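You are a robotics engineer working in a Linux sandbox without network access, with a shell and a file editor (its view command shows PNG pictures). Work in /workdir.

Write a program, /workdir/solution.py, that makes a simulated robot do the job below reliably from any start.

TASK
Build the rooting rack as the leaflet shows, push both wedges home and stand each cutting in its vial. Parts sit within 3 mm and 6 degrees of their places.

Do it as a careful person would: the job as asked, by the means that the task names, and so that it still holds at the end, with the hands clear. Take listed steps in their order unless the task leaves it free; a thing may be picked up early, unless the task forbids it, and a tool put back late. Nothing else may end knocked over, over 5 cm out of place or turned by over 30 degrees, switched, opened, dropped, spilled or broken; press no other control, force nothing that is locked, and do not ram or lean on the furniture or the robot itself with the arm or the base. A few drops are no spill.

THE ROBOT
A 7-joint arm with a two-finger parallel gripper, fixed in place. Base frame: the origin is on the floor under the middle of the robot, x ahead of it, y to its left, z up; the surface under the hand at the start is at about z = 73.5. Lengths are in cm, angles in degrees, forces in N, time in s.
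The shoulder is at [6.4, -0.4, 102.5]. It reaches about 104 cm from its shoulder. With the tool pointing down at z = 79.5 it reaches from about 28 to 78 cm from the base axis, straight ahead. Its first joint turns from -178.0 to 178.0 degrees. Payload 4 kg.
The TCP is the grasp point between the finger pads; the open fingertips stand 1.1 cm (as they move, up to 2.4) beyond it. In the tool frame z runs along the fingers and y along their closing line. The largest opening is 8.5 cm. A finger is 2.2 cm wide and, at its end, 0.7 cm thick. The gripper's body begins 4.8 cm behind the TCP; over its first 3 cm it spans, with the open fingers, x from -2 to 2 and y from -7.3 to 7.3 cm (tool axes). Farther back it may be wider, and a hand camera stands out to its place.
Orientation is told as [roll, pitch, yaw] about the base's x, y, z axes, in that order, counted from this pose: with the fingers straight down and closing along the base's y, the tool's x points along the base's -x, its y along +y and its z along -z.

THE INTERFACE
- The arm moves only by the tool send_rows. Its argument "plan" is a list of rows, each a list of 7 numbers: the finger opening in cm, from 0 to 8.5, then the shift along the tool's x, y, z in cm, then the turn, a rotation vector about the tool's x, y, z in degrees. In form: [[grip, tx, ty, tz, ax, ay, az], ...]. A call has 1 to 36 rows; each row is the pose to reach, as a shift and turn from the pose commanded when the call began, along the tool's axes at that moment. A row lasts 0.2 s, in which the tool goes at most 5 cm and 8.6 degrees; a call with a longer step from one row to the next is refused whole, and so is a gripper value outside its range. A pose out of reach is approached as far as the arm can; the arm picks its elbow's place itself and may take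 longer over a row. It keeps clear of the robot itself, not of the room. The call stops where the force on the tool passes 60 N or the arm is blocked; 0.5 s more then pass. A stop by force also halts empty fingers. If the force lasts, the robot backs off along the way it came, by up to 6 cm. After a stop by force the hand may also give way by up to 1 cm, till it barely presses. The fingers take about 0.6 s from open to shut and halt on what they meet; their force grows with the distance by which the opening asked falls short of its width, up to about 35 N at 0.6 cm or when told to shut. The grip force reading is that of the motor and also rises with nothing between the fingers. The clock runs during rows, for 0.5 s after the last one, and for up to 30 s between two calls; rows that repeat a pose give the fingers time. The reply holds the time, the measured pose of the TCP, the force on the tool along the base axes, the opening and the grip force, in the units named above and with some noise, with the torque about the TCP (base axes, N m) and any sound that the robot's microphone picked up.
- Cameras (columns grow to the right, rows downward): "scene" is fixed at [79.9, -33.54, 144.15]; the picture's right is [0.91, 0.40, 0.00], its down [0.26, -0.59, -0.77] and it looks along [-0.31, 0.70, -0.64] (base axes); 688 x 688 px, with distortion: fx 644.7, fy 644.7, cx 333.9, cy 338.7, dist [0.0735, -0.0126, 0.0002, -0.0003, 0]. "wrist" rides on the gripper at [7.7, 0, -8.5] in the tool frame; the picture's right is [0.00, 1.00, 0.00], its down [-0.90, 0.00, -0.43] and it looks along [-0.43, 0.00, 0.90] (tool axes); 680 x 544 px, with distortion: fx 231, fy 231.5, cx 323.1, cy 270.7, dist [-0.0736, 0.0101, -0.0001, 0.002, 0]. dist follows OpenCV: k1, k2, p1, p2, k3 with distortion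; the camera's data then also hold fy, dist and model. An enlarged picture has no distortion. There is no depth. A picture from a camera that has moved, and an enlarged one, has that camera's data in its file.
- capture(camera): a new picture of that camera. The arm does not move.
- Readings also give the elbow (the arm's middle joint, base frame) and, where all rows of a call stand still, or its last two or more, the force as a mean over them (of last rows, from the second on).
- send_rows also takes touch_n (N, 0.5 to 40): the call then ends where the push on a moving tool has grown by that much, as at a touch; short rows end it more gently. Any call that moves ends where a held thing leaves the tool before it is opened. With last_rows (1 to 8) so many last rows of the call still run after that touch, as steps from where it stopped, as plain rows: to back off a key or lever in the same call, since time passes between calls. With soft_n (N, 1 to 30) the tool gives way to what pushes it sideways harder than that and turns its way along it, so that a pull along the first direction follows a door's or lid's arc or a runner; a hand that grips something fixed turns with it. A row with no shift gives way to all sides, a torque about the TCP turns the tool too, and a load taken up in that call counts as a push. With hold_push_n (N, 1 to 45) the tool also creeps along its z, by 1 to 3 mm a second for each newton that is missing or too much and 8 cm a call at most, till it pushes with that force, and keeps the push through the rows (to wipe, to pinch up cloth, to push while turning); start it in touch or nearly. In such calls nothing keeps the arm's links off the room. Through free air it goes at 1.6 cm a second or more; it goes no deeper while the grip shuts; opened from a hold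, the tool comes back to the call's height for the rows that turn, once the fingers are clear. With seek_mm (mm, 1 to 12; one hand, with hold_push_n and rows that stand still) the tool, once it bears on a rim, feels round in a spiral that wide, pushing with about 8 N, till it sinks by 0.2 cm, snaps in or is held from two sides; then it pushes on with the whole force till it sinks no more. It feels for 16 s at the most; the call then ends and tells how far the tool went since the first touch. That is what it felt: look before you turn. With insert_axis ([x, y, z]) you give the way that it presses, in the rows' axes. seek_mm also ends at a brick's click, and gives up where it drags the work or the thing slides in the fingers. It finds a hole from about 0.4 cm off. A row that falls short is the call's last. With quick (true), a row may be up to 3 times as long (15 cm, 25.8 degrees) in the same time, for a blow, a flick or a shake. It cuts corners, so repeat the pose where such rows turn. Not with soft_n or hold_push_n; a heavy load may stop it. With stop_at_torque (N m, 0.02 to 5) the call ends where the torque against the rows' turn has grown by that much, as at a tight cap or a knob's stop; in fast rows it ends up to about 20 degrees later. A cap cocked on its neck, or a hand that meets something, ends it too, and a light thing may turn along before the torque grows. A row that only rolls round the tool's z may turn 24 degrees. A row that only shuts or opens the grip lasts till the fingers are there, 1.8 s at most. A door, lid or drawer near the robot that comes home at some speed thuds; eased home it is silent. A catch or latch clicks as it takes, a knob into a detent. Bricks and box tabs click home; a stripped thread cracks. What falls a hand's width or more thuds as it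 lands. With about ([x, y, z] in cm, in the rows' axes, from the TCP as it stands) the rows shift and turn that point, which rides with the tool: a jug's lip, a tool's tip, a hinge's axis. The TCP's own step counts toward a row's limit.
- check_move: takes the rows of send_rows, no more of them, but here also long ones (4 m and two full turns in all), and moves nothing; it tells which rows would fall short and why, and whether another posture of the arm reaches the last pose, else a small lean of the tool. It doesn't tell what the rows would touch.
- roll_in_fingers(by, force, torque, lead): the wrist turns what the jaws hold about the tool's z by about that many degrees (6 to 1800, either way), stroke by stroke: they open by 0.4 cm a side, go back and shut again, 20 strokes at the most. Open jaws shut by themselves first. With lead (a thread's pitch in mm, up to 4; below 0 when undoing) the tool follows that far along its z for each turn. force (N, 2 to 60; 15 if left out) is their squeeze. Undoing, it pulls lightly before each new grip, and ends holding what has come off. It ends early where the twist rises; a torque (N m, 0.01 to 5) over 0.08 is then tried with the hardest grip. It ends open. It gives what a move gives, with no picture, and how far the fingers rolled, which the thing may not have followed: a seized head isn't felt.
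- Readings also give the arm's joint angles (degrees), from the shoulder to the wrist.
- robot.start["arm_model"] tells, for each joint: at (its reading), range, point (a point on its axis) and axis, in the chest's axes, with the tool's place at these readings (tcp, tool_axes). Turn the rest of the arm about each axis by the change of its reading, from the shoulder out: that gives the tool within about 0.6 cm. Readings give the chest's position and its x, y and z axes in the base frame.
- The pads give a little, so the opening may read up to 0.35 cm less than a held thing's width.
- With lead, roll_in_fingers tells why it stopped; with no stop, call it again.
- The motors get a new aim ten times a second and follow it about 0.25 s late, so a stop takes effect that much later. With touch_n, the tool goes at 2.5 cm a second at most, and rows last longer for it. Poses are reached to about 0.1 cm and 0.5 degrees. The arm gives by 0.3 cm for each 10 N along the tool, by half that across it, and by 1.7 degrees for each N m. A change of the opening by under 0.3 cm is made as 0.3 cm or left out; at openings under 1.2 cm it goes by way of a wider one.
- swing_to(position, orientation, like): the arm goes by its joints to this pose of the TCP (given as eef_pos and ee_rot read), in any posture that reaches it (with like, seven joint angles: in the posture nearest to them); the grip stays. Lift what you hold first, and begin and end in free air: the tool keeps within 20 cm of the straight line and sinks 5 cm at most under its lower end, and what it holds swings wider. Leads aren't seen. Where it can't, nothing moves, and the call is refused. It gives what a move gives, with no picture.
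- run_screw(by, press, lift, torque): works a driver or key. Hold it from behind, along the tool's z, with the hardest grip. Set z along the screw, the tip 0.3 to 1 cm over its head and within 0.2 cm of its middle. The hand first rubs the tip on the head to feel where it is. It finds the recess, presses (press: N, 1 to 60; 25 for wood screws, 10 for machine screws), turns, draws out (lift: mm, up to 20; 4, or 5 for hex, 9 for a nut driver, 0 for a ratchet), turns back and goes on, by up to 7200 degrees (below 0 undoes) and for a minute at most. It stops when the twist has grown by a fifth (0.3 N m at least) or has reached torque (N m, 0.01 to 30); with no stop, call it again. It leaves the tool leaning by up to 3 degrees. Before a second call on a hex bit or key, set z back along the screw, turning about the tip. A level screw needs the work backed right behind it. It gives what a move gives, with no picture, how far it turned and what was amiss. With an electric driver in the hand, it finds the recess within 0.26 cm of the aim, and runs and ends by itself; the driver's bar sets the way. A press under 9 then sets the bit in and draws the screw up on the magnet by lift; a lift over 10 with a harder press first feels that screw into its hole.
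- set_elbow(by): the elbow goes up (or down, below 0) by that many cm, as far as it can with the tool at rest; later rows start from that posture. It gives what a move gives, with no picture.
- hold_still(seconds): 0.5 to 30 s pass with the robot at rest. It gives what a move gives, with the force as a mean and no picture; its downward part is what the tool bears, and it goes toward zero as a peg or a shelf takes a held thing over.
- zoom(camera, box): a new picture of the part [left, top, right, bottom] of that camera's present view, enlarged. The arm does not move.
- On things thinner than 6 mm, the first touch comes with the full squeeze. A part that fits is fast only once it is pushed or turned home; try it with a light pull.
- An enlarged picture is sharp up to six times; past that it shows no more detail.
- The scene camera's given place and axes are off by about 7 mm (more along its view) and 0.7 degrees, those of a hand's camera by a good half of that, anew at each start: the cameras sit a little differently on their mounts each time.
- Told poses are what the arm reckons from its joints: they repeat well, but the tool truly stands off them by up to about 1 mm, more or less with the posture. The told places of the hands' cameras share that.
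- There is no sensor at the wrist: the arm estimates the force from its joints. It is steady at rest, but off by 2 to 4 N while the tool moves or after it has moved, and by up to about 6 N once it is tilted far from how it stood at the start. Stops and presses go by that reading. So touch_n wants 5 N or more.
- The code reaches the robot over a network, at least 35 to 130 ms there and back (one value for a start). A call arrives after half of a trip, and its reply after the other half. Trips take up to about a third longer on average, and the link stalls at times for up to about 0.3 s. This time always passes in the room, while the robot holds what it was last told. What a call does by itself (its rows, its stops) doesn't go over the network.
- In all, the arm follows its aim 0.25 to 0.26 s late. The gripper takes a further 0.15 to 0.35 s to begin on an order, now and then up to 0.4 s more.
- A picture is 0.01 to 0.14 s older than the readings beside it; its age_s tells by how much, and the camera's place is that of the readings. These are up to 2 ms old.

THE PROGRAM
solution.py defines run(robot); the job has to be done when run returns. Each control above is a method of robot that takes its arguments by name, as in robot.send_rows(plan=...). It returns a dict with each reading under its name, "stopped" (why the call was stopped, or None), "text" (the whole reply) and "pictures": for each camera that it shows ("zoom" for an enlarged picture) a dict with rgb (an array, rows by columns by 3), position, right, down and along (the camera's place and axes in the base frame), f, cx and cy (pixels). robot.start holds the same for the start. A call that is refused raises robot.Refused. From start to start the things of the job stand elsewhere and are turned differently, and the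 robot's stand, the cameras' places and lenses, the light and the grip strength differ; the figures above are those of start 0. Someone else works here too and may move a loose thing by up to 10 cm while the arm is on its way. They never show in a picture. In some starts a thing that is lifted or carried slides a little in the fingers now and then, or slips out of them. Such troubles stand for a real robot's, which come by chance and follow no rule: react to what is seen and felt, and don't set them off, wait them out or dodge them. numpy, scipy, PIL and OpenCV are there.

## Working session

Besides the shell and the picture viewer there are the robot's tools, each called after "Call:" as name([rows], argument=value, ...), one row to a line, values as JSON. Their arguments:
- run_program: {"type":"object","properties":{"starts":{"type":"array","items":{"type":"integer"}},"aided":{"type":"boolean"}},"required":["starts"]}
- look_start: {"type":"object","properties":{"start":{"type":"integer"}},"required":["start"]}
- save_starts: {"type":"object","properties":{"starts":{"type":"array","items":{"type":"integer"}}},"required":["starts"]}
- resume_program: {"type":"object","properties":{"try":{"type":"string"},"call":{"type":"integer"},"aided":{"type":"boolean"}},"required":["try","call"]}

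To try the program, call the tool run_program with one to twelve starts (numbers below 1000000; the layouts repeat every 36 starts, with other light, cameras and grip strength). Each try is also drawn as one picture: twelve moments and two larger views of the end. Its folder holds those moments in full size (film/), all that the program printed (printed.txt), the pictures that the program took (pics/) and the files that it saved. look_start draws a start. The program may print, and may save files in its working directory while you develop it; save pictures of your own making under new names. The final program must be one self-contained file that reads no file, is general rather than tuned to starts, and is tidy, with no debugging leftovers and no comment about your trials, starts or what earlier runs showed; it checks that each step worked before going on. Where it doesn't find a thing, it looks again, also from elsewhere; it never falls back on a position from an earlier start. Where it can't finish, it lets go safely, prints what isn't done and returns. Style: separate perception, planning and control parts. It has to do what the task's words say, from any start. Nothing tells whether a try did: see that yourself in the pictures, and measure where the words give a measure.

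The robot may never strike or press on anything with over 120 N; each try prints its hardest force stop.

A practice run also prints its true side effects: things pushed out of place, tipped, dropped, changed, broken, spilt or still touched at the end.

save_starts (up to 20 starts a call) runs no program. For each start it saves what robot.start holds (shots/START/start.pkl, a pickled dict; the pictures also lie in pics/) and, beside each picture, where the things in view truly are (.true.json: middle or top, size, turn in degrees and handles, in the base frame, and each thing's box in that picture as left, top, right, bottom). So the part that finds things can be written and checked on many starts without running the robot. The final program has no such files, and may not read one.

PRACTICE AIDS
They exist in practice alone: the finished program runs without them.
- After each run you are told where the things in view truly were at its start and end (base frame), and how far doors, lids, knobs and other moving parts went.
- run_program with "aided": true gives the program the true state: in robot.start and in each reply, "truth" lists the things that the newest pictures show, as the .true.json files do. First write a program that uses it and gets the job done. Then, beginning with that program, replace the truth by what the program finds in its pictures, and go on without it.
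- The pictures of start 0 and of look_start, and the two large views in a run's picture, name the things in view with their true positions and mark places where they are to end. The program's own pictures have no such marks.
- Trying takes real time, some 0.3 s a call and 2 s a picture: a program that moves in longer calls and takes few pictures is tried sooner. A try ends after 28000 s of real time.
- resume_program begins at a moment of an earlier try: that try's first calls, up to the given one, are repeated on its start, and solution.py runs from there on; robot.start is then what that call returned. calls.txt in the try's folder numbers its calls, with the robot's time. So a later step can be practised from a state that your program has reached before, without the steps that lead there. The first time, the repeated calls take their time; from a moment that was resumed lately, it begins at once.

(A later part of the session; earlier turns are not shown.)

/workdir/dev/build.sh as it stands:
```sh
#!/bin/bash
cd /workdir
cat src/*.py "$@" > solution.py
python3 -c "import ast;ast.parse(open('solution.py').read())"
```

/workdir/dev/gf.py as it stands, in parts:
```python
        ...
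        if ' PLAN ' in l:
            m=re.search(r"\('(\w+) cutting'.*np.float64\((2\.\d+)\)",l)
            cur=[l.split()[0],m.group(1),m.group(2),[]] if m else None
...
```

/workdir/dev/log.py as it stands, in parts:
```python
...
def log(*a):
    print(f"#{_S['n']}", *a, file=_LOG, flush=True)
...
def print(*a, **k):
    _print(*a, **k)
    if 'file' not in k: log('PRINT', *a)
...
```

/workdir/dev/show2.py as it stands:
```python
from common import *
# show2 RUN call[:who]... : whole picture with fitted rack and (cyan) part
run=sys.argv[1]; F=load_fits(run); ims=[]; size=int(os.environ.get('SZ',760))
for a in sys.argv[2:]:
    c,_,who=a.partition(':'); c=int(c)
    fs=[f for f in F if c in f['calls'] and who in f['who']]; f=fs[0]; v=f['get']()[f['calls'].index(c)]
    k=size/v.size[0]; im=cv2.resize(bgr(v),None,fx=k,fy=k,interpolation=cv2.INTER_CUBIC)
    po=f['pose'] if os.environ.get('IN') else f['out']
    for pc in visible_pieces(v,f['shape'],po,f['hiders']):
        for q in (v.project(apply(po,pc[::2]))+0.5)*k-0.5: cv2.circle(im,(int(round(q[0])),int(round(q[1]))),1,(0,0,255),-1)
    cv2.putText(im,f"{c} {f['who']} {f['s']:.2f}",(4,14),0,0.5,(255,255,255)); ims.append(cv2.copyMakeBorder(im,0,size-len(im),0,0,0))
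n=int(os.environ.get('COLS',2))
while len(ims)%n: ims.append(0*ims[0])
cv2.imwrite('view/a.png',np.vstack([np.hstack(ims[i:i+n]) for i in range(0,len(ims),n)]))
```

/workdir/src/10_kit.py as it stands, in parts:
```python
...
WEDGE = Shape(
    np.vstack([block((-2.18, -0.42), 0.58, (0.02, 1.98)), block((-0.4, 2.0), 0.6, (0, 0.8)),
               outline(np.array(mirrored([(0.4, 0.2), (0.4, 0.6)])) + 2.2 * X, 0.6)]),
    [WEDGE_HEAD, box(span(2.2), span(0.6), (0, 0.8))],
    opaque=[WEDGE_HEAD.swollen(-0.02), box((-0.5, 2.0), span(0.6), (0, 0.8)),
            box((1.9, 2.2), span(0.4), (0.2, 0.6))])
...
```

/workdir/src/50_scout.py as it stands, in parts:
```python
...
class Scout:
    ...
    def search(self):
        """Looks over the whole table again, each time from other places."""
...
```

Call:
run_program(starts=[0,2,3,9,4,18,20,1])

```text
start 0: the program ran to its end; ended at 837 s after 638 calls; force stops 0; side effects: none; picture: runs/047_start0/film.png
truly, at the start (base frame, cm): side cheek middle [37.9, 60.6, 79.6], turned -45.0 degrees; locking wedge middle [26.0, 53.2, 75.4], turned -36.0 degrees; side cheek middle [69.8, 28.7, 79.6], turned -45.0 degrees; locking wedge middle [34.3, 49.9, 75.4], turned -43.0 degrees; top rail middle [40.4, 31.2, 76.1], turned -45.0 degrees; rooting vial middle [28.7, 66.8, 79.9], turned -136.0 degrees; tradescantia cutting middle [75.2, 24.7, 75.8], turned -2.0 degrees; rooting vial middle [36.1, 83.1, 74.9], turned 136.0 degrees; pothos cutting middle [45.0, 38.3, 75.8], turned 13.0 degrees; rooting vial middle [21.6, 69.7, 79.9], turned -154.0 degrees; coleus cutting middle [64.0, 1.5, 75.8], turned 114.0 degrees; rooting vial middle [18.3, 51.0, 79.9], turned -27.0 degrees; philodendron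 cutting middle [73.7, 8.9, 75.8], turned -62.0 degrees; slate sign middle [30.9, 69.0, 76.8], turned -45.0 degrees; work board middle [47.7, 38.5, 76.6], turned -45.0 degrees; rooting rack base middle [52.8, 43.6, 75.4], turned -45.0 degrees
truly, at the end (base frame, cm): side cheek middle [43.0, 53.3, 80.2], turned -45.0 degrees; locking wedge middle [62.7, 33.6, 84.4], turned 135.0 degrees; side cheek middle [62.6, 33.8, 80.2], turned -45.0 degrees; locking wedge middle [42.6, 53.6, 84.4], turned -45.0 degrees; top rail middle [52.8, 43.5, 82.9], turned -45.0 degrees; rooting vial middle [55.1, 41.3, 80.7], turned 179.0 degrees; tradescantia cutting middle [46.0, 50.3, 87.8], turned 84.0 degrees; rooting vial middle [59.6, 36.8, 80.7], turned 157.0 degrees; pothos cutting middle [50.5, 45.8, 87.7], turned 151.0 degrees; rooting vial middle [50.5, 45.8, 80.7], turned 161.0 degrees; coleus cutting middle [55.1, 41.3, 87.7], turned -161.0 degrees; rooting vial middle [46.0, 50.4, 80.7], turned -71.0 degrees; philodendron cutting middle [59.6, 36.7, 87.8], turned 154.0 degrees; slate sign middle [50.3, 41.1, 77.2], turned -45.0 degrees; rooting rack base middle [52.8, 43.6, 75.4], turned -45.0 degrees; work board middle [47.7, 38.5, 76.6], turned -45.0 degrees
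vial 4: it slipped out of the fingers
Not done: nothing
calls 638 real 1126 t 837.4

start 2: the program ran to its end; ended at 822 s after 607 calls; force stops 0; side effects: none; picture: runs/047_start2/film.png
truly, at the start (base frame, cm): side cheek middle [34.4, 57.0, 79.6], turned -45.0 degrees; locking wedge middle [18.3, 59.3, 75.4], turned -137.0 degrees; side cheek middle [66.2, 25.2, 79.6], turned -45.0 degrees; locking wedge middle [63.2, 37.2, 75.4], turned 144.0 degrees; top rail middle [36.9, 27.7, 76.1], turned -45.0 degrees; rooting vial middle [28.2, 46.5, 79.9], turned 73.0 degrees; tradescantia cutting middle [74.9, 28.0, 75.0], turned -61.0 degrees; rooting vial middle [24.9, 60.8, 79.9], turned -147.0 degrees; pothos cutting middle [71.8, 3.6, 75.8], turned 10.0 degrees; rooting vial middle [23.1, 51.2, 79.9], turned 95.0 degrees; coleus cutting middle [66.0, 0.9, 75.8], turned -9.0 degrees; rooting vial middle [12.2, 56.9, 79.9], turned 148.0 degrees; philodendron cutting middle [58.0, -0.1, 75.6], turned -55.0 degrees; slate sign middle [27.3, 65.5, 76.8], turned -45.0 degrees
truly, at the end (base frame, cm): side cheek middle [39.5, 49.8, 80.2], turned -45.0 degrees; locking wedge middle [39.3, 50.0, 84.4], turned -45.0 degrees; side cheek middle [59.0, 30.3, 80.2], turned -45.0 degrees; locking wedge middle [59.1, 30.2, 84.4], turned 135.0 degrees; top rail middle [49.2, 40.1, 82.9], turned -45.0 degrees; rooting vial middle [42.5, 46.9, 80.7], turned 73.0 degrees; tradescantia cutting middle [42.5, 46.9, 87.8], turned -171.0 degrees; rooting vial middle [51.6, 37.8, 80.7], turned -147.0 degrees; pothos cutting middle [47.0, 42.3, 87.7], turned 170.0 degrees; rooting vial middle [47.0, 42.3, 80.7], turned 95.0 degrees; coleus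 cutting middle [51.6, 37.9, 87.7], turned 173.0 degrees; rooting vial middle [56.1, 33.3, 80.7], turned 148.0 degrees; philodendron cutting middle [56.1, 33.3, 87.8], turned -174.0 degrees; slate sign middle [46.8, 37.6, 77.2], turned -45.0 degrees; rooting rack base middle [49.3, 40.1, 75.4], turned -45.0 degrees; work board middle [44.1, 34.9, 76.6], turned -45.0 degrees
left cheek: something close by is not where it was
Not done: nothing
calls 605 real 1014 t 821.7

start 3: the program ran to its end; ended at 826 s after 647 calls; force stops 0; side effects: none; picture: runs/047_start3/film.png
truly, at the start (base frame, cm): side cheek middle [41.5, 50.0, 79.6], turned -45.0 degrees; locking wedge middle [15.0, 45.2, 75.4], turned -64.0 degrees; side cheek middle [73.3, 18.1, 79.6], turned -45.0 degrees; locking wedge middle [77.9, -4.7, 75.4], turned -102.0 degrees; top rail middle [43.9, 20.6, 76.1], turned -45.0 degrees; rooting vial middle [31.1, 56.1, 79.9], turned -48.0 degrees; tradescantia cutting middle [59.3, -0.1, 75.8], turned -142.0 degrees; rooting vial middle [55.2, 45.0, 79.9], turned 7.0 degrees; pothos cutting middle [77.8, 9.2, 75.8], turned 86.0 degrees; rooting vial middle [38.5, 35.7, 79.9], turned 91.0 degrees; coleus cutting middle [56.7, 20.2, 75.8], turned 33.0 degrees; rooting vial middle [61.7, 39.0, 79.9], turned -46.0 degrees; philodendron cutting middle [69.0, -7.4, 75.8], turned 42.0 degrees; slate sign middle [34.4, 58.4, 76.8], turned -45.0 degrees
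truly, at the end (base frame, cm): side cheek middle [46.5, 42.7, 80.2], turned -45.0 degrees; locking wedge middle [46.4, 42.9, 84.4], turned -45.0 degrees; side cheek middle [66.1, 23.3, 80.2], turned -45.0 degrees; locking wedge middle [66.2, 23.1, 84.4], turned 135.0 degrees; top rail middle [56.3, 33.0, 82.9], turned -45.0 degrees; rooting vial middle [63.2, 26.2, 80.7], turned -121.0 degrees; tradescantia cutting middle [49.6, 39.8, 87.8], turned 156.0 degrees; rooting vial middle [49.5, 39.8, 80.7], turned 22.0 degrees; pothos cutting middle [54.1, 35.3, 87.7], turned -164.0 degrees; rooting vial middle [58.6, 30.7, 80.7], turned 46.0 degrees; coleus cutting middle [58.6, 30.7, 87.7], turned 153.0 degrees; rooting vial middle [54.0, 35.2, 80.7], turned -31.0 degrees; philodendron cutting middle [63.2, 26.2, 87.8], turned 151.0 degrees; slate sign middle [53.9, 30.5, 77.2], turned -45.0 degrees; rooting rack base middle [56.3, 33.0, 75.4], turned -45.0 degrees; work board middle [51.2, 27.9, 76.6], turned -45.0 degrees
left wedge: the wedge has slid in the fingers
left wedge: the wedge has slid in the fingers
left wedge: the wedge has slid in the fingers
purple cutting: it stirred in the fingers
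purple cutting: the purple cutting has slid in the fingers
green cutting: it stirred in the fingers
Not done: nothing
calls 645 real 1056 t 825.9

start 9: the program ran to its end; ended at 882 s after 648 calls; force stops 0; side effects: rack wedge1 is still touched; picture: runs/047_start9/film.png
truly, at the start (base frame, cm): side cheek middle [59.7, 21.0, 79.6], turned -90.0 degrees; locking wedge middle [47.2, 5.1, 75.4], turned 37.0 degrees; side cheek middle [59.7, -24.0, 79.6], turned -90.0 degrees; locking wedge middle [39.9, -36.4, 75.4], turned -162.0 degrees; top rail middle [40.7, -1.5, 76.1], turned -90.0 degrees; rooting vial middle [42.3, 37.9, 79.9], turned 75.0 degrees; tradescantia cutting middle [54.9, -38.2, 75.8], turned 158.0 degrees; rooting vial middle [74.4, 26.2, 74.9], turned -88.0 degrees; pothos cutting middle [48.2, -3.7, 75.8], turned 3.0 degrees; rooting vial middle [47.8, 24.4, 79.9], turned 89.0 degrees; coleus cutting middle [51.7, -29.2, 75.8], turned 123.0 degrees; rooting vial middle [66.5, 10.3, 79.9], turned 4.0 degrees; philodendron cutting middle [45.5, -41.4, 75.8], turned -96.0 degrees; slate sign middle [60.7, 32.0, 76.8], turned -90.0 degrees; work board middle [50.9, -1.5, 76.6], turned -90.0 degrees; rooting rack base middle [58.1, -1.5, 75.4], turned -90.0 degrees
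truly, at the end (base frame, cm): side cheek middle [58.0, 15.7, 81.3], turned -90.0 degrees; locking wedge middle [58.0, 16.0, 85.5], turned -90.0 degrees; side cheek middle [58.2, -12.0, 80.3], turned -90.0 degrees; locking wedge middle [58.0, -16.3, 88.3], turned 90.0 degrees; top rail middle [58.1, 1.7, 83.4], turned -90.0 degrees; rooting vial middle [42.3, 37.9, 79.9], turned 75.0 degrees; tradescantia cutting middle [54.9, -38.1, 75.8], turned 158.0 degrees; rooting vial middle [74.4, 26.2, 74.9], turned -88.0 degrees; pothos cutting middle [46.1, -14.5, 75.8], turned 0.0 degrees; rooting vial middle [47.8, 24.4, 79.9], turned 89.0 degrees; coleus cutting middle [51.7, -29.2, 75.8], turned 123.0 degrees; rooting vial middle [66.5, 10.3, 79.9], turned 4.0 degrees; philodendron cutting middle [45.5, -41.4, 75.8], turned -96.0 degrees; slate sign middle [54.7, 1.9, 77.2], turned -90.0 degrees; work board middle [50.9, -1.5, 76.6], turned -90.0 degrees; rooting rack base middle [58.1, 1.9, 75.4], turned -90.0 degrees
right cheek: the cheek has slid in the fingers
right wedge: the wedge does not sit in its place
right wedge: no wedge is to be had
right wedge: the wedge has slid in the fingers
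right wedge: the wedge has slid in the fingers
right wedge: the wedge has slid in the fingers
right wedge: the wedge would not go in
right wedge: the wedge does not sit in its place
right wedge: the wedge was not gripped
right wedge: the wedge has slid in the fingers
right wedge: the hand was held up
right wedge: the wedge has slid in the fingers
right wedge: the hand was held up
right wedge: the wedge has slid in the fingers
right wedge: the hand was held up
Giving up: the right wedge could not be fitted.
Not done: right wedge, vial 1, vial 2, vial 3, vial 4, purple cutting, green cutting, red cutting, yellow cutting
calls 648 real 1164 t 881.4

start 4: the program ran to its end; ended at 845 s after 631 calls; force stops 0; side effects: none; picture: runs/047_start4/film.png
truly, at the start (base frame, cm): side cheek middle [54.6, 11.0, 79.6], turned -90.0 degrees; locking wedge middle [61.1, -17.9, 75.4], turned -93.0 degrees; side cheek middle [54.7, -34.0, 79.6], turned -90.0 degrees; locking wedge middle [32.2, 8.5, 75.4], turned 179.0 degrees; top rail middle [35.7, -11.5, 76.1], turned -90.0 degrees; rooting vial middle [38.5, 29.5, 79.9], turned 105.0 degrees; tradescantia cutting middle [37.1, -48.6, 75.8], turned -45.0 degrees; rooting vial middle [46.1, 24.3, 79.9], turned -13.0 degrees; pothos cutting middle [54.1, -48.6, 75.8], turned 119.0 degrees; rooting vial middle [58.6, 29.7, 79.9], turned 5.0 degrees; coleus cutting middle [41.5, -30.5, 75.8], turned 88.0 degrees; rooting vial middle [51.2, 17.6, 79.9], turned 17.0 degrees; philodendron cutting middle [47.0, -52.1, 75.8], turned -156.0 degrees; slate sign middle [55.6, 22.0, 76.8], turned -90.0 degrees; rooting rack base middle [53.2, -11.5, 75.4], turned -90.0 degrees; work board middle [45.9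, -11.5, 76.6], turned -90.0 degrees
truly, at the end (base frame, cm): side cheek middle [53.2, 2.3, 80.2], turned -90.0 degrees; locking wedge middle [53.1, -25.5, 84.4], turned 90.0 degrees; side cheek middle [53.2, -25.3, 80.2], turned -90.0 degrees; locking wedge middle [53.2, 2.7, 84.4], turned -90.0 degrees; top rail middle [53.2, -11.5, 82.9], turned -90.0 degrees; rooting vial middle [53.1, -21.0, 80.7], turned 105.0 degrees; tradescantia cutting middle [53.1, -1.8, 87.8], turned 24.0 degrees; rooting vial middle [53.2, -8.2, 80.7], turned -13.0 degrees; pothos cutting middle [53.2, -8.3, 87.7], turned 151.0 degrees; rooting vial middle [53.2, -14.6, 80.7], turned -10.0 degrees; coleus cutting middle [53.2, -14.6, 87.7], turned 159.0 degrees; rooting vial middle [53.2, -1.8, 80.7], turned 17.0 degrees; philodendron cutting middle [53.1, -21.1, 87.8], turned 136.0 degrees; slate sign middle [49.7, -11.4, 77.2], turned -90.0 degrees; rooting rack base middle [53.2, -11.5, 75.4], turned -90.0 degrees; work board middle [45.9, -11.5, 76.6], turned -90.0 degrees
slate: something close by is not where it was
Not done: nothing
calls 631 real 1039 t 844.7

start 18: the program ran to its end; ended at 1297 s after 899 calls; force stops 0; side effects: rack cutting0 broken; picture: runs/047_start18/film.png
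truly, at the start (base frame, cm): side cheek middle [34.4, 50.0, 79.6], turned -45.0 degrees; locking wedge middle [39.2, 28.1, 75.4], turned -168.0 degrees; side cheek middle [66.2, 18.1, 79.6], turned -45.0 degrees; locking wedge middle [72.4, 0.7, 75.4], turned -4.0 degrees; top rail middle [36.9, 20.6, 76.1], turned -45.0 degrees; rooting vial middle [6.4, 44.0, 79.9], turned -117.0 degrees; tradescantia cutting middle [54.4, -3.2, 75.6], turned -48.0 degrees; rooting vial middle [44.5, 25.5, 79.9], turned 49.0 degrees; pothos cutting middle [49.9, 2.8, 75.8], turned 47.0 degrees; rooting vial middle [17.9, 35.6, 79.9], turned -155.0 degrees; coleus cutting middle [64.6, 9.4, 75.8], turned 179.0 degrees; rooting vial middle [21.8, 58.5, 79.9], turned 70.0 degrees; philodendron cutting middle [71.5, 11.4, 75.8], turned -140.0 degrees; slate sign middle [27.3, 58.4, 76.8], turned -45.0 degrees; work board middle [44.1, 27.9, 76.6], turned -45.0 degrees; rooting rack base middle [49.3, 33.0, 75.4], turned -45.0 degrees
truly, at the end (base frame, cm): side cheek middle [39.5, 42.8, 80.2], turned -45.0 degrees; locking wedge middle [39.4, 42.9, 84.4], turned -45.0 degrees; side cheek middle [59.1, 23.3, 80.2], turned -45.0 degrees; locking wedge middle [59.2, 23.1, 84.4], turned 135.0 degrees; top rail middle [49.3, 33.0, 82.9], turned -45.0 degrees; rooting vial middle [56.1, 26.2, 80.7], turned 123.0 degrees; tradescantia cutting middle [42.5, 39.7, 87.8], turned 52.0 degrees; rooting vial middle [51.6, 30.8, 80.7], turned 50.0 degrees; pothos cutting middle [47.0, 35.3, 87.7], turned -177.0 degrees; rooting vial middle [42.5, 39.8, 80.7], turned 160.0 degrees; coleus cutting middle [51.6, 30.8, 87.7], turned -138.0 degrees; rooting vial middle [47.0, 35.3, 80.7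], turned 70.0 degrees; philodendron cutting middle [56.1, 26.2, 87.8], turned -163.0 degrees; slate sign middle [46.9, 30.6, 77.2], turned -45.0 degrees; rooting rack base middle [49.3, 33.1, 75.4], turned -45.0 degrees; work board middle [44.2, 27.9, 76.6], turned -45.0 degrees
vial 1: the vial is not where it was
vial 2: the vial is not where it was
purple cutting: the purple cutting has slid in the fingers
purple cutting: it slipped out of the fingers
purple cutting: the purple cutting cannot be made out in the fingers
purple cutting: the purple cutting has slid in the fingers
green cutting: it stirred in the fingers
yellow cutting: the yellow cutting lies otherwise than it seemed
Not done: nothing
calls 898 real 1441 t 1297.0

start 20: the program ran to its end; ended at 875 s after 657 calls; force stops 0; side effects: none; picture: runs/047_start20/film.png
truly, at the start (base frame, cm): side cheek middle [41.5, 57.0, 79.6], turned -45.0 degrees; locking wedge middle [20.9, 45.2, 75.4], turned -45.0 degrees; side cheek middle [73.3, 25.2, 79.6], turned -45.0 degrees; locking wedge middle [74.0, 0.8, 75.4], turned -14.0 degrees; top rail middle [43.9, 27.7, 76.1], turned -45.0 degrees; rooting vial middle [17.2, 50.3, 79.9], turned -103.0 degrees; tradescantia cutting middle [76.4, 14.3, 75.8], turned 34.0 degrees; rooting vial middle [31.2, 49.4, 79.9], turned -39.0 degrees; pothos cutting middle [65.2, 3.0, 75.8], turned 38.0 degrees; rooting vial middle [20.3, 55.4, 79.9], turned -118.0 degrees; coleus cutting middle [57.7, 24.1, 75.8], turned -128.0 degrees; rooting vial middle [24.6, 67.5, 79.9], turned 143.0 degrees; philodendron cutting middle [80.4, 24.3, 75.8], turned -170.0 degrees; slate sign middle [34.4, 65.5, 76.8], turned -45.0 degrees; work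 board middle [51.2, 34.9, 76.6], turned -45.0 degrees; rooting rack base middle [56.3, 40.1, 75.4], turned -45.0 degrees
truly, at the end (base frame, cm): side cheek middle [46.6, 49.8, 80.2], turned -45.0 degrees; locking wedge middle [46.5, 50.0, 84.4], turned -45.0 degrees; side cheek middle [66.1, 30.3, 80.2], turned -45.0 degrees; locking wedge middle [66.3, 30.2, 84.4], turned 135.0 degrees; top rail middle [56.4, 40.1, 82.9], turned -45.0 degrees; rooting vial middle [58.7, 37.8, 80.7], turned -178.0 degrees; tradescantia cutting middle [49.7, 46.9, 87.8], turned 174.0 degrees; rooting vial middle [49.6, 46.9, 80.7], turned -39.0 degrees; pothos cutting middle [54.2, 42.3, 87.7], turned 152.0 degrees; rooting vial middle [54.1, 42.3, 80.7], turned -178.0 degrees; coleus cutting middle [58.7, 37.8, 87.7], turned 154.0 degrees; rooting vial middle [63.2, 33.3, 80.7], turned 68.0 degrees; philodendron cutting middle [63.2, 33.3, 87.8], turned 136.0 degrees; slate sign middle [53.9, 37.6, 77.2], turned -45.0 degrees; rooting rack base middle [56.3, 40.1, 75.4], turned -45.0 degrees; work board middle [51.2, 34.9, 76.6], turned -45.0 degrees
purple cutting: it stirred in the fingers
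Not done: nothing
calls 655 real 1114 t 874.8

start 1: the program ran to its end; ended at 1074 s after 709 calls; force stops 0; side effects: none; picture: runs/047_start1/film.png
truly, at the start (base frame, cm): side cheek middle [54.6, 6.0, 79.6], turned -90.0 degrees; locking wedge middle [51.6, 18.6, 75.4], turned -178.0 degrees; side cheek middle [54.7, -39.0, 79.6], turned -90.0 degrees; locking wedge middle [56.2, -42.7, 75.4], turned -164.0 degrees; top rail middle [35.7, -16.5, 76.1], turned -90.0 degrees; rooting vial middle [31.1, 11.1, 79.9], turned -141.0 degrees; tradescantia cutting middle [34.7, -45.6, 75.7], turned 115.0 degrees; rooting vial middle [45.4, 23.7, 79.9], turned 136.0 degrees; pothos cutting middle [39.1, -58.0, 75.7], turned 22.0 degrees; rooting vial middle [69.1, 13.8, 74.9], turned 89.0 degrees; coleus cutting middle [46.9, -55.7, 75.8], turned -86.0 degrees; rooting vial middle [42.4, -17.2, 79.9], turned -109.0 degrees; philodendron cutting middle [50.2, -48.3, 75.8], turned -1.0 degrees; slate sign middle [55.6, 17.0, 76.8], turned -90.0 degrees; work board middle [45.9, -16.5, 76.6], turned -90.0 degrees
truly, at the end (base frame, cm): side cheek middle [53.2, -2.7, 80.2], turned -90.0 degrees; locking wedge middle [53.2, -2.5, 84.4], turned -90.0 degrees; side cheek middle [53.1, -30.3, 80.2], turned -90.0 degrees; locking wedge middle [53.1, -30.5, 84.4], turned 90.0 degrees; top rail middle [53.2, -16.5, 82.9], turned -90.0 degrees; rooting vial middle [53.2, -13.3, 80.7], turned -141.0 degrees; tradescantia cutting middle [53.2, -6.9, 87.8], turned 171.0 degrees; rooting vial middle [53.2, -19.7, 80.7], turned 31.0 degrees; pothos cutting middle [53.2, -13.3, 87.7], turned 151.0 degrees; rooting vial middle [53.2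, -26.1, 80.7], turned -118.0 degrees; coleus cutting middle [53.2, -19.8, 87.7], turned 123.0 degrees; rooting vial middle [53.1, -6.9, 80.7], turned -109.0 degrees; philodendron cutting middle [53.2, -26.2, 87.8], turned 107.0 degrees; slate sign middle [49.7, -16.5, 77.2], turned -90.0 degrees; rooting rack base middle [53.2, -16.5, 75.4], turned -90.0 degrees; work board middle [45.9, -16.5, 76.6], turned -90.0 degrees
vial 3: the vial lies otherwise than it seemed
vial 4: no vial is to be had
Not done: nothing
calls 708 real 1380 t 1073.9
```

```bash
cd /workdir && grep -n "PLAN\|PRINT\|SEATED" runs/047_start9/log.txt | sed 's/np.float64//g; s/array//g; s/  */ /g' | cut -d: -f2- | cut -c1-150 | sed -n 8,32p; for s in 0 4 2 3; do grep -h "SEATED.*wedge" runs/047_start$s/log.txt; done
```

```text
#135 PLAN top rail ('top rail', ([ 0. , -17.5, 1.2]), '>', ([0., 0., 8.]), True, (5.0), 0, 0, (0.4))
#174 SEATED top rail [0.04 0.11]
#175 PLAN left wedge ('green cutting', ([ 0.75, -10.01, 1.62]), '>', ([ 11.49, -12. , 1.55]), False, (2.9), 2, 4, (0.1))
#198 PLAN left wedge ('wedge', ([ -6.63, -10.93, 0. ]), '>', ([-15.7, 0. , 9. ]), True, (1.2), 0, 0, (3.7))
#232 SEATED left wedge [1.7 0.02]
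#244 SEATED left wedge [0.02 0.01]
#244 PLAN right wedge ('wedge', ([ 34.93, -18.26, 0. ]), '>', ([-38. , -5.48, 0. ]), False, (1.2), 10, 10, (4.2))
#267 PLAN right wedge ('wedge', ([-38. , -5.48, 0. ]), '>', ([15.7, 0. , 9. ]), True, (1.2), 0, 0, (0.7))
#306 SEATED right wedge False
#306 PRINT right wedge: the wedge does not sit in its place
#326 PLAN right wedge None
#326 PRINT right wedge: no wedge is to be had
#346 PLAN nudge wedge [18.49 2.27 0.21] [-0.54 -5.27 0. ]
#376 PLAN right wedge ('wedge', ([20.44, -2.61, 0. ]), '>', ([15.75, 0.05, 9. ]), True, (1.2), 10, 10, (1.6))
#393 PRINT right wedge: the wedge has slid in the fingers
#437 PRINT right wedge: the wedge has slid in the fingers
#443 PRINT right wedge: the wedge has slid in the fingers
#520 PRINT right wedge: the wedge would not go in
#543 SEATED right wedge [5.21 0.39]
#543 PRINT right wedge: the wedge does not sit in its place
#544 PLAN right wedge ('wedge', ([15.78, -0.24, 8.67]), '>', ([12.29, 0.04, 9. ]), True, (1.2), 0, 0, (0.0))
#551 PRINT right wedge: the wedge was not gripped
#571 PLAN right wedge ('wedge', ([14.92, -0.09, 0. ]), '>', ([12.29, 0.04, 9. ]), True, (1.2), 0, 0, (0.4))
#587 PRINT right wedge: the wedge has slid in the fingers
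#594 PRINT right wedge: the hand was held up
#227 SEATED left wedge [1.67 0.66]
#239 SEATED left wedge [0.01 0.03]
#274 SEATED right wedge [1.83 0.52]
#286 SEATED right wedge [0.02 0.03]
#230 SEATED left wedge [1.79 0.33]
#242 SEATED left wedge [0.02 0.04]
#298 SEATED right wedge [2.28 0.54]
#310 SEATED right wedge [0.03 0.03]
#229 SEATED left wedge [1.85 0.39]
#241 SEATED left wedge [0.04 0.04]
#275 SEATED right wedge [1.77 0.94]
#287 SEATED right wedge [0.01 0.04]
#229 SEATED left wedge [2.17 0.61]
#241 SEATED left wedge [0.02 0.05]
#276 SEATED right wedge [1.71 0.03]
#288 SEATED right wedge [0.02 0.03]
```

```bash
cd /workdir && dev/lg 047_start9 267 308 all | grep -v share | cut -c1-160
```

```text
#267 send_ n4 t360 [-38.02 -4.62 15.07] F [-1.2 2.5 -1.6] g 2.39 0.0 
#267 STEP right wedge real 493
#267 PLAN right wedge ('wedge', ([-38. , -5.48, 0. ]), '>', ([15.7, 0. , 9. ]), True, (1.2), 0, 0, (0.7))
#268 send_ n2 t362 [-38.03 -4.61 15.03] F [-1.3 2.9 -1.5] g 2.39 0.2 
#269 send_ n2 t363 [-38.01 -7.18 14.93] F [-0.5 0.6 -1.3] g 2.39 0.0 
#271 fit confirm WEDGE [270, 271] [-0.01 0.04 0. 0. 0. 0.29] s0.71 at [-38.05 -5.49 0. ]
#271 fit confirm WEDGE [270, 271] [-0.01 0.04 0. 0. 0. 0.37] s0.72 at [-38.05 -5.49 0. ]
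#271 fit confirm WEDGE [270, 271] [-0.01 0.05 0. 0. 0. 0.28] s0.71 at [-38.05 -5.49 0. ]
#272 send_ n5 {'touch_n': 8.0} t368 [-38. -7.21 5.24] F [-2.2 0.5 0. ] g 2.39 0.1 
#274 fit confirm WEDGE [273, 274] [ 0.01 0.03 0. 0. 0. -0.54] s0.68 at [-38.07 -5.48 0. ]
#274 fit confirm WEDGE [273, 274] [ 0.01 0.03 0. 0. 0. -0.55] s0.68 at [-38.07 -5.48 -0. ]
#274 fit confirm WEDGE [273, 274] [ 0.01 0.03 0. 0. 0. -0.57] s0.68 at [-38.07 -5.48 0. ]
#275 send_ n2 {'touch_n': 8.0} t370 [-38. -7.27 2.82] F [-1.7 2.5 -0.6] g 2.39 0.1 
#276 send_ n2 t371 [-38.08 -7.2 2.84] F [-1.4 1.6 -1.1] g 1.2 19.9 
#277 send_ n3 t372 [-38.07 -7.21 4.38] F [0.2 2.9 0. ] g 1.2 20.2 
#278 send_ n4 t374 [-38.05 -7.21 15.44] F [-0.5 3. -0.5] g 1.2 20.4 
#279 swing n0 t382 [18.37 -0. 19.36] F [-1.8 3.2 -0.3] g 1.2 19.4 
#280 send_ n2 t383 [18.36 0.02 15.3 ] F [ 0.8 1. -0.9] g 1.2 19.6 
#284 held WEDGE [281, 282, 284] [ 0.04 -0.03 0.04 0.01 -0.05 -0.01] s0.58 at [16.57 -0.01 12.42]
#285 send_ n2 {'touch_n': 8.0} t387 [19.19 0.05 12.16] F [-0.8 1.5 0.2] g 1.2 19.6 
#289 fit follow_rack rack [286, 287, 289] [-0.02 -0.03 0. 0. 0. -0.17] s0.63 at [0.02 0.07 0. ]
#289 fit follow_rack rack [286, 287, 289] [-0.02 -0.03 0. 0. 0. -0.18] s0.62 at [ 0.02 0.07 -0. ]
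#289 fit at_rack rack [286] [ 0.03 0.01 0. -0. -0. -0. ] s0.75 at [0.01 0.03 0. ]
#289 fit at_rack rack [287] [ 0.03 0.03 0. -0. -0. -0. ] s0.56 at [0.03 0.03 0.01]
#289 fit at_rack rack [289] [ 0.02 -0.03 0. -0. -0. 0. ] s0.64 at [-0. 0.03 0.03]
#289 held WEDGE [286, 287, 289] [ 0.03 -0.05 0.02 0.01 -0.02 -0.02] s0.55 at [17.37 -0.04 9.27]
#290 send_ n1 t389 [18.73 0.08 12.08] F [-0.2 1.6 0.5] g 1.2 20.0 
#291 send_ n28 {'touch_n': 6} t396 [17.57 0.11 12.1 ] F [1.4 3.1 2.7] g 1.2 19.7 
#295 fit follow_rack rack [292, 293, 295] [ 0.63 -0.02 0. 0. 0. -0.47] s0.39 at [-0.63 0.13 0. ]
#295 fit follow_rack rack [292, 293, 295] [ 0.63 -0.02 0. 0. 0. -0.49] s0.39 at [-0.63 0.14 0. ]
#295 fit at_rack rack [292] [-0.02 0.01 -0. 0. -0. -0. ] s0.59 at [ 0.01 -0.02 0.01]
#295 fit at_rack rack [293] [-0.01 0.09 -0. 0. -0. -0. ] s0.33 at [ 0.08 -0.01 0.03]
#295 fit at_rack rack [295] [ 0.04 -0. 0. -0. -0. 0. ] s0.33 at [0.03 0.03 0.01]
#295 held WEDGE [292, 293, 295] [ 0.02 0.02 0.02 0. -0.07 0.01] s0.55 at [15.73 0.05 9.19]
#296 send_ n29 t404 [18.97 0.07 12.07] F [-1.7 2.2 1.8] g 1.2 19.6 
#300 fit follow_rack rack [297, 298, 300] [-0.14 -0.06 0. 0. 0. 0.28] s0.23 at [ 0.14 -0.01 0. ]
#300 fit follow_rack rack [297, 298, 300] [-1.04 -0.06 0. 0. 0. 0.25] s0.39 at [ 1.04 -0. 0. ]
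#300 fit at_rack rack [297] [-0.03 -0.01 0. -0. 0. -0. ] s0.55 at [-0.01 -0.03 -0. ]
#300 fit at_rack rack [298] [-0.02 0.18 -0. -0. 0. -0. ] s0.40 at [ 0.17 -0.02 0.04]
#300 fit at_rack rack [300] [-0.02 -0.03 -0. 0. 0. 0. ] s0.37 at [-0.03 0. 0.02]
#300 held WEDGE [297, 298, 300] [-0.01 0.04 0.01 -0.01 -0.05 0.02] s0.46 at [17.14 0.02 9.17]
#301 send_ n2 t407 [18.96 0.06 11.96] F [-0.9 -0.2 -0.5] g 2.39 0.0 
#302 send_ n4 t408 [19.01 0.03 14.93] F [-2.3 2.7 0.3] g 2.39 0.0 
#306 fit follow_rack rack [303, 304, 306] [0.35 0.02 0. 0. 0. 0.09] s0.51 at [-0.35 -0.04 0. ]
#306 fit follow_rack rack [303, 304, 306] [ 0.46 -0. 0. 0. 0. 0.32] s0.54 at [-0.45 -0.08 0. ]
#306 fit at_rack rack [303] [ 0.02 0. 0. -0. 0. 0. ] s0.75 at [0. 0.02 0. ]
#306 fit at_rack rack [304] [ 0. 0. 0. 0. -0. -0.] s0.48 at [0. 0. 0.]
#306 fit at_rack rack [306] [-0.06 -0.05 0. 0. 0. -0. ] s0.61 at [-0.07 -0.01 0.03]
#306 fit check_seated WEDGE [303, 304, 306] [-0. -0. 0. -0. -0. -0.] s0.08 at [15.76 0.05 9. ]
#306 fit check_seated WEDGE [303, 304, 306] [-0.13 0.32 -0.03 -0.03 -0.41 -0.02] s0.20 at [15.89 -0.27 8.97]
#306 SEATED right wedge False
#306 PRINT right wedge: the wedge does not sit in its place
#307 send_ n1 t410 [19.02 0.03 14.93] F [-2.2 2.7 0.1] g 2.39 0.1 
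#307 STEP right wedge real 556
#308 send_ n2 t411 [19.02 0.04 14.93] F [-2.3 2.8 0.1] g 8.53 0.2 
```

View /workdir/runs/047_start9/film.png

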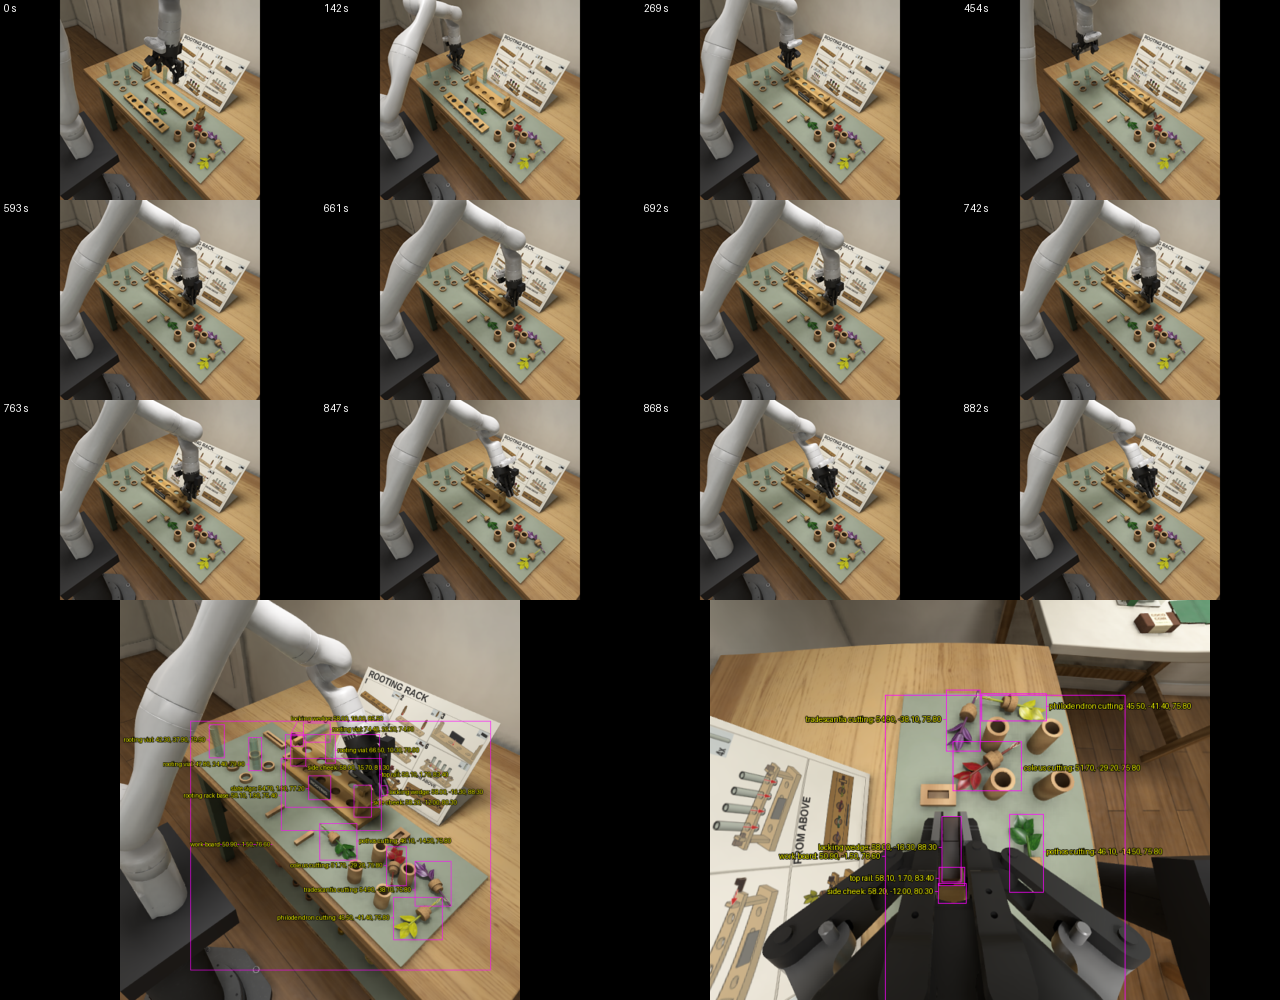

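```bash
cd /workdir && dev/build.sh && SZ=620 dev/py dev/show2.py 047_start9 287:at_rack 289:at_rack 293:at_rack 295:at_rack; dev/lg 047_start9 60 175 | grep "SEATED\|stopped\|check_seated"
```

```text
#88 send_ n13 {'touch_n': 6} t127 [13.81 -0.09 10.38] F [-1.9 -0. 0.1] g 1.2 19.5 stopped in row 13: the force on the tool changed by as much as was ask
#98 fit check_seated CHEEK [95, 96, 98] [-0.01 0. 0.03 0.12 -0.13 0.08] s0.60 at [13.79 0. 2.03]
#98 fit check_seated CHEEK [95, 96, 98] [-0. 0.02 0.07 0.15 -0.17 0.21] s0.63 at [13.8 0.02 2.07]
#98 SEATED right cheek [0.03 0.19]
#134 fit check_seated SLATE [131, 132, 134] [-0.01 0.02 0.01 -0.06 -0.06 -0.01] s0.71 at [-0.01 -3.48 0.81]
#134 fit check_seated SLATE [131, 132, 134] [-0.04 0.02 0.05 -0.04 0.12 -0.02] s0.74 at [-0.04 -3.48 0.85]
#134 fit check_seated SLATE [131, 132, 134] [-0.06 0.02 0.07 0.02 0.42 -0.02] s0.74 at [-0.06 -3.48 0.87]
#134 fit check_seated SLATE [131, 132, 134] [ 0. -0. 0. -0. 0. 0.] s0.75 at [-0.06 -3.48 0.87]
#134 SEATED slate [0.03 0.09]
#174 fit check_seated RAIL [169, 170, 171, 173] [-0.01 0. -0.04 0.03 0.05 0.09] s0.66 at [-0.01 0. 7.96]
#174 fit check_seated RAIL [169, 170, 171, 173] [-0.01 0.02 -0.06 0.12 0.02 0.07] s0.68 at [-0.01 0.02 7.94]
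#174 SEATED top rail [0.04 0.11]
```

View /workdir/view/a.png

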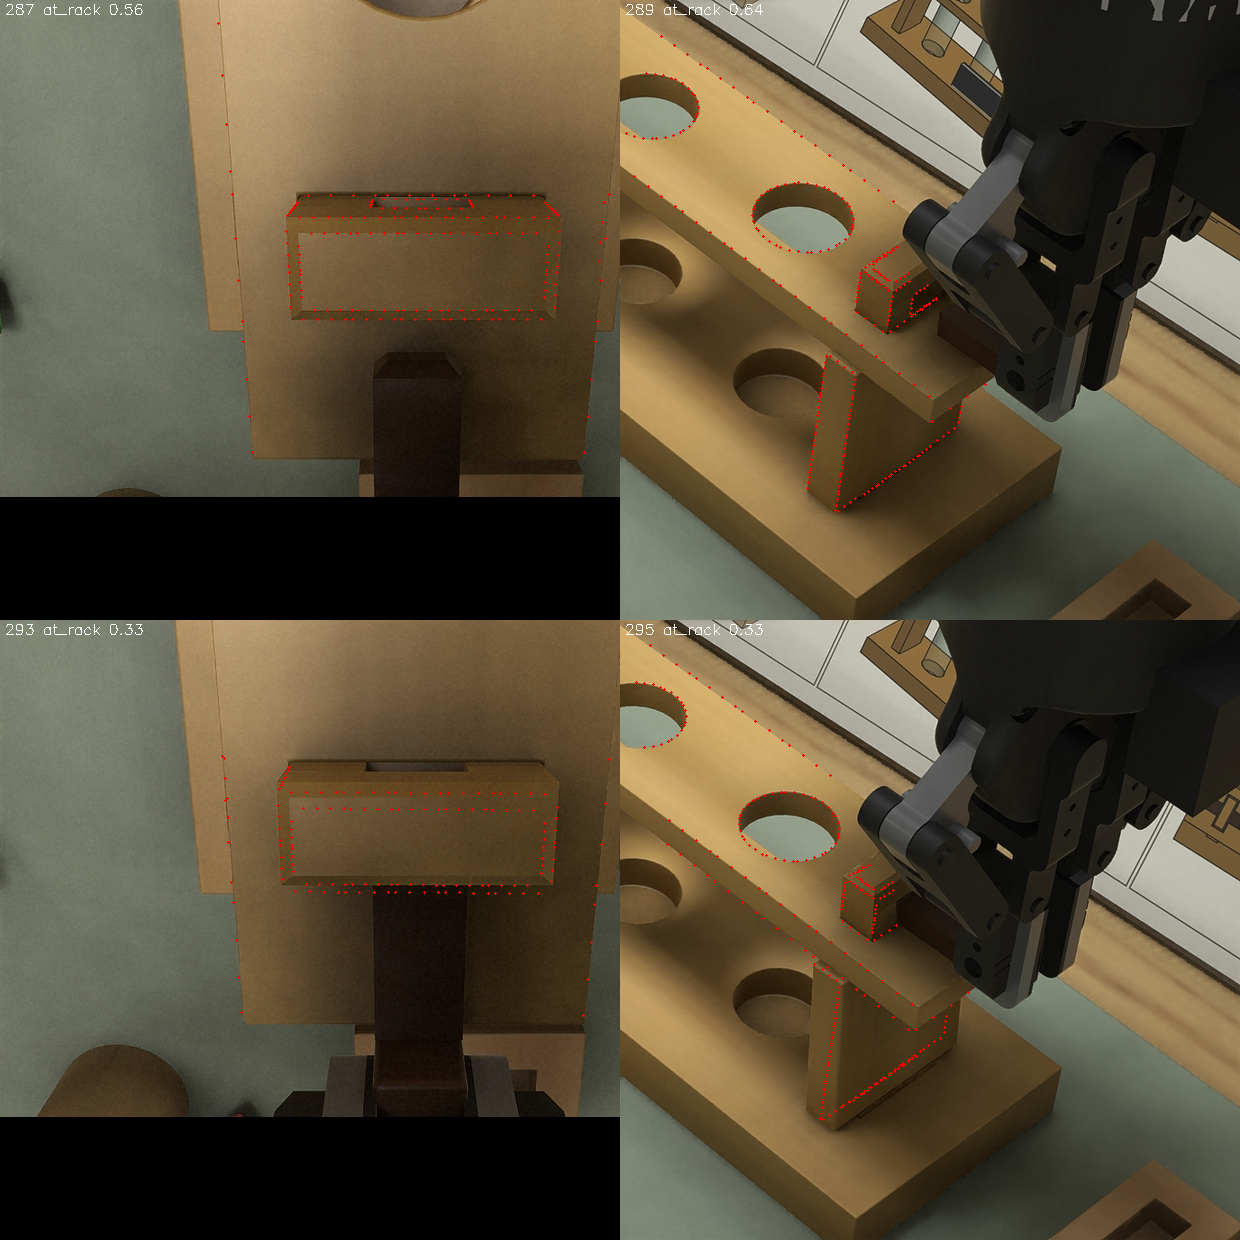

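```bash
cd /workdir && cat > dev/wf.py <<'EOF'
import re,sys
for r in sys.argv[1:]:
    L=open(f'runs/{r}/log.txt').read().split('\n'); out=[]
    for i,l in enumerate(L):
        if "n28 {'touch_n': 6}" in l:
            fr=None
            for j,m in enumerate(L[i+1:i+12]):
                if 'follow_rack' in m: fr=re.search(r'at \[\s*(\S+)',m).group(1)+'/'+re.search(r' s([\d.]+|nan)',m).group(1)
                if ' held WEDGE' in m:
                    at=re.search(r'at \[(.*)\]',m).group(1).split()
                    nxt=[x for x in L[i+j+2:i+j+30] if 'send_' in x][0]; seated=[x for x in L[i+j+2:i+j+30] if 'SEATED' in x]
                    out.append(f"{l.split()[0]}({at[0]} z{at[2]} rack{fr} {'BACK' if 'n29' in nxt else seated and seated[0].split('wedge')[1].split()[0]}{' STOP' if 'stopped' in l else ''})"); break
    print(r[:3]+r[9:],*out)
EOF
python3 dev/wf.py $(ls runs | grep -E '^0(29|30|31|47)_')
```

```text
0290 #215(-15.72 z9.09 rack0.01/0.57 [1.71) #261(17.21 z8.2 rack-0.11/0.70 [])
02918 #249(-15.7 z9.04 rack0.01/0.59 [1.71) #295(15.68 z9.03 rack0.01/0.57 [1.66)
0292 #218(-15.7 z9.08 rack0./0.56 [1.76) #264(15.66 z9.03 rack0.04/0.53 [1.68)
02920 #195(-15.71 z9.04 rack0.04/0.59 [1.69) #241(15.69 z9.06 rack0.07/0.56 [1.63)
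02942 #266(-15.71 z9.11 rack-0.03/0.54 [1.7) #342(15.71 z9.1 rack-0.04/0.65 [1.72)
0299 #215(-15.72 z9.01 rack-0.07/0.59 [1.7) #290(15.71 z9.03 rack-0.02/0.56 [1.75)
03020
0310 #247(-15.72 z9.02 rack-0.07/0.52 [1.69) #294(15.64 z9.04 rack0.05/0.41 [1.69)
0312 #231(-15.71 z9.1 rack0.02/0.56 [1.7) #277(15.77 z9.08 rack0.01/0.55 [1.75)
0313 #224(-15.7 z9.06 rack0.64/0.39 [2.47) #271(15.7 z9.09 rack-0.3/0.44 [2.06)
0314 #261(-15.72 z9.11 rack0.01/0.76 [1.81) #328(15.71 z9.03 rack-0.07/0.68 [1.71)
03142 #267(-15.75 z9.09 rack-0.02/0.52 [1.7) #343(15.66 z9.07 rack-0./0.64 [1.69)
0315 #218(-15.76 z9.06 rack0.05/0.56 [1.71) #264(15.69 z9.08 rack0.01/0.52 [1.69)
0317 #208(-15.76 z9.09 rack-0.01/0.56 [1.8) #255(15.69 z9.06 rack0.08/0.56 [1.69)
0319 #226(-15.71 z9.03 rack-0.04/0.63 [1.69) #296(15.69 z9.04 rack-0.07/0.64 [1.71)
0470 #217(-15.65 z9.03 rack-0.03/0.58 [1.67) #264(15.75 z9.32 rack-0.18/0.67 [1.83)
0471 #195(-15.72 z9.06 rack0.07/0.60 [1.72) #262(15.73 z9.06 rack0.09/0.56 [1.7)
04718 #212(-15.73 z9.02 rack0.03/0.62 [1.79) #258(15.64 z9.02 rack0.08/0.57 [1.68)
0472 #219(-15.74 z9.06 rack0.04/0.59 [1.85) #265(15.76 z9.05 rack-0.03/0.57 [1.77)
04720 #195(-15.72 z9.05 rack0.07/0.59 [1.69) #242(15.67 z9.08 rack-0.03/0.58 [1.69)
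0473 #219(-15.62 z9.07 rack-0.05/0.36 [2.17) #266(15.69 z9.03 rack-0.02/0.54 [1.71)
0474 #220(-15.73 z9.01 rack-0.02/0.67 [1.79) #288(15.78 z8.97 rack-0.15/0.41 [2.28)
0479 #222(-15.7 z9.05 rack0./0.62 [1.7) #291(15.73 z9.19 rack-0.63/0.39 BACK) #406(16.36 z9.33 rack-0.8/0.38 BACK) #417(16.22 z9.35 rack-0.68/0.36 BACK) #428(16.17 z9.25 rack-0.66/0.38 BACK) #456(16.19 z9.21 rack-0.74/0.39 BACK STOP) #467(15.1 z9.12 rack-1.38/0.38 BACK) #478(15.22 z9.14 rack-0.87/0.40 BACK STOP) #489(14.43 z9.38 rack-1.47/0.39 BACK) #500(14.28 z10.88 rack-0.17/0.25 BACK) #511(12.92 z9.14 rack-1.47/0.40 BACK) #533(15.74 z9.08 rack-0.03/0.49 [5.21)
```

```bash
cd /workdir && dev/lg 047_start9 376 416 all | grep -v "share\|at_rack" | cut -c1-150;  SZ=420 COLS=3 dev/py dev/show2.py 047_start9 402:in_hand 404:in_hand 408:in_hand 410:in_hand 413:in_hand 415:in_hand
```

```text
#376 found wedge (([20.44, -2.61, 0. ]), ([0., 0., 1.])) 0.61
#376 fit near WEDGE [360, 362, 364, 366] [ 0.33 -0.44 -0.19 2.05 1.44 19.09] s0.62 at [17.99 -2.15 0.03]
#376 PLAN right wedge ('wedge', ([20.44, -2.61, 0. ]), '>', ([15.75, 0.05, 9. ]), True, (1.2), 10, 10, (1.6))
#377 send_ n2 t552 [-20.08 -6.69 21.97] F [-0.1 2.3 -2. ] g 2.39 0.1 
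#378 swing n0 t555 [19.11 -2.49 17.04] F [-2.7 -0.6 -3.3] g 2.39 0.1 
#379 send_ n1 t555 [19.05 -2.37 15.01] F [-0.2 2.9 -1. ] g 2.39 0.0 
#381 fit confirm WEDGE [380, 381] [-0.02 0.04 0. 0. 0. -3.52] s0.49 at [20.41 -2.64 0. ]
#381 fit confirm WEDGE [380, 381] [-0.03 -0.04 0. 0. 0. -1.91] s0.45 at [20.4 -2.68 0. ]
#381 fit confirm WEDGE [380, 381] [-0.02 0.04 0. 0. 0. -3.52] s0.49 at [20.41 -2.64 0. ]
#382 send_ n5 {'touch_n': 8.0} t560 [19.04 -2.42 5.74] F [-1.3 1.1 -1. ] g 2.39 0.1 
#384 fit confirm WEDGE [383, 384] [-0.12 0.01 0. 0. 0. 1.29] s0.32 at [20.29 -2.58 0. ]
#384 fit confirm WEDGE [383, 384] [-0.12 0.01 0. 0. 0. 1.09] s0.32 at [20.3 -2.58 0. ]
#384 fit confirm WEDGE [383, 384] [-0.12 0.01 0. 0. 0. 1.1 ] s0.32 at [20.29 -2.58 0. ]
#385 send_ n2 {'touch_n': 8.0} t562 [18.93 -2.36 3.16] F [-0.1 1.8 0. ] g 2.39 0.0 
#386 send_ n2 t563 [18.94 -2.35 3.2 ] F [-1.8 1.1 0.7] g 1.2 20.1 
#387 send_ n3 t564 [18.91 -2.38 4.76] F [-0.4 1.8 -0.1] g 1.2 20.1 
#388 send_ n4 t566 [18.9 -2.44 15.72] F [-0.5 4. -1.4] g 1.2 19.9 
#389 swing n0 t575 [18.03 0.03 15.74] F [-0.5 2.6 0.5] g 1.2 19.9 
#393 held WEDGE [390, 391, 393] [-0.16 0.02 -0.92 0.01 5.25 0.03] s0.50 at [16.46 0.06 13.62]
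#393 PRINT right wedge: the wedge has slid in the fingers
#394 send_ n1 t579 [18.03 0.03 15.72] F [-0.6 2.8 0.4] g 1.2 19.6 
#394 STEP right wedge real 696
#395 send_ n2 t580 [18.05 0.02 15.18] F [-1.4 -0.5 0.1] g 1.2 20.2 
#399 held WEDGE [396, 397, 399] [ 0.02 -0. -0.01 0. 0. 0. ] s0.48 at [16.66 0.04 12.93]
#400 send_ n2 {'touch_n': 8.0} t584 [18.82 0.02 11.46] F [0.1 3. 0.9] g 1.2 20.3 
#404 fit follow_rack rack [401, 402, 404] [ 0.02 -0. 0. 0. 0. 0.1 ] s0.51 at [-0.02 -0.02 0. ]
#404 fit follow_rack rack [401, 402, 404] [ 0.04 -0. 0. 0. 0. 0.1 ] s0.51 at [-0.04 -0.02 0. ]
#404 held WEDGE [401, 402, 404] [ 0.01 -0.04 -0. -0. -0.02 -0.02] s0.46 at [17.42 0. 9.2 ]
#405 send_ n1 t586 [18.39 0.06 11.35] F [-1.8 1.8 0. ] g 1.2 19.6 
#406 send_ n28 {'touch_n': 6} t592 [17.25 0.05 11.41] F [3.1 3. 0.5] g 1.2 20.2 
#410 fit follow_rack rack [407, 408, 410] [ 0.25 -0.02 0. 0. 0. -0.09] s0.25 at [-0.25 0.04 0. ]
#410 fit follow_rack rack [407, 408, 410] [ 0.8 -0.01 0. 0. 0. -0.2 ] s0.38 at [-0.8 0.06 0. ]
#410 held WEDGE [407, 408, 410] [-0.47 0.03 -0.25 0.01 -6.26 0.01] s0.59 at [16.36 0.06 9.33]
#411 send_ n29 t601 [18.66 0.06 11.3 ] F [1.3 3.1 1.3] g 1.2 20.5 
#415 fit follow_rack rack [412, 413, 415] [-0.65 0.01 0. 0. 0. 0.27] s0.46 at [ 0.65 -0.07 0. ]
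#415 fit follow_rack rack [412, 413, 415] [-0.74 0.01 0. 0. 0. 0.21] s0.47 at [ 0.74 -0.06 0. ]
#415 held WEDGE [412, 413, 415] [ 0.02 0.02 0. 0. -0.04 0.01] s0.52 at [17.23 0.05 9.04]
#416 send_ n1 t603 [18.18 0.03 11.41] F [1.3 2.6 0.1] g 1.2 20.2 
```

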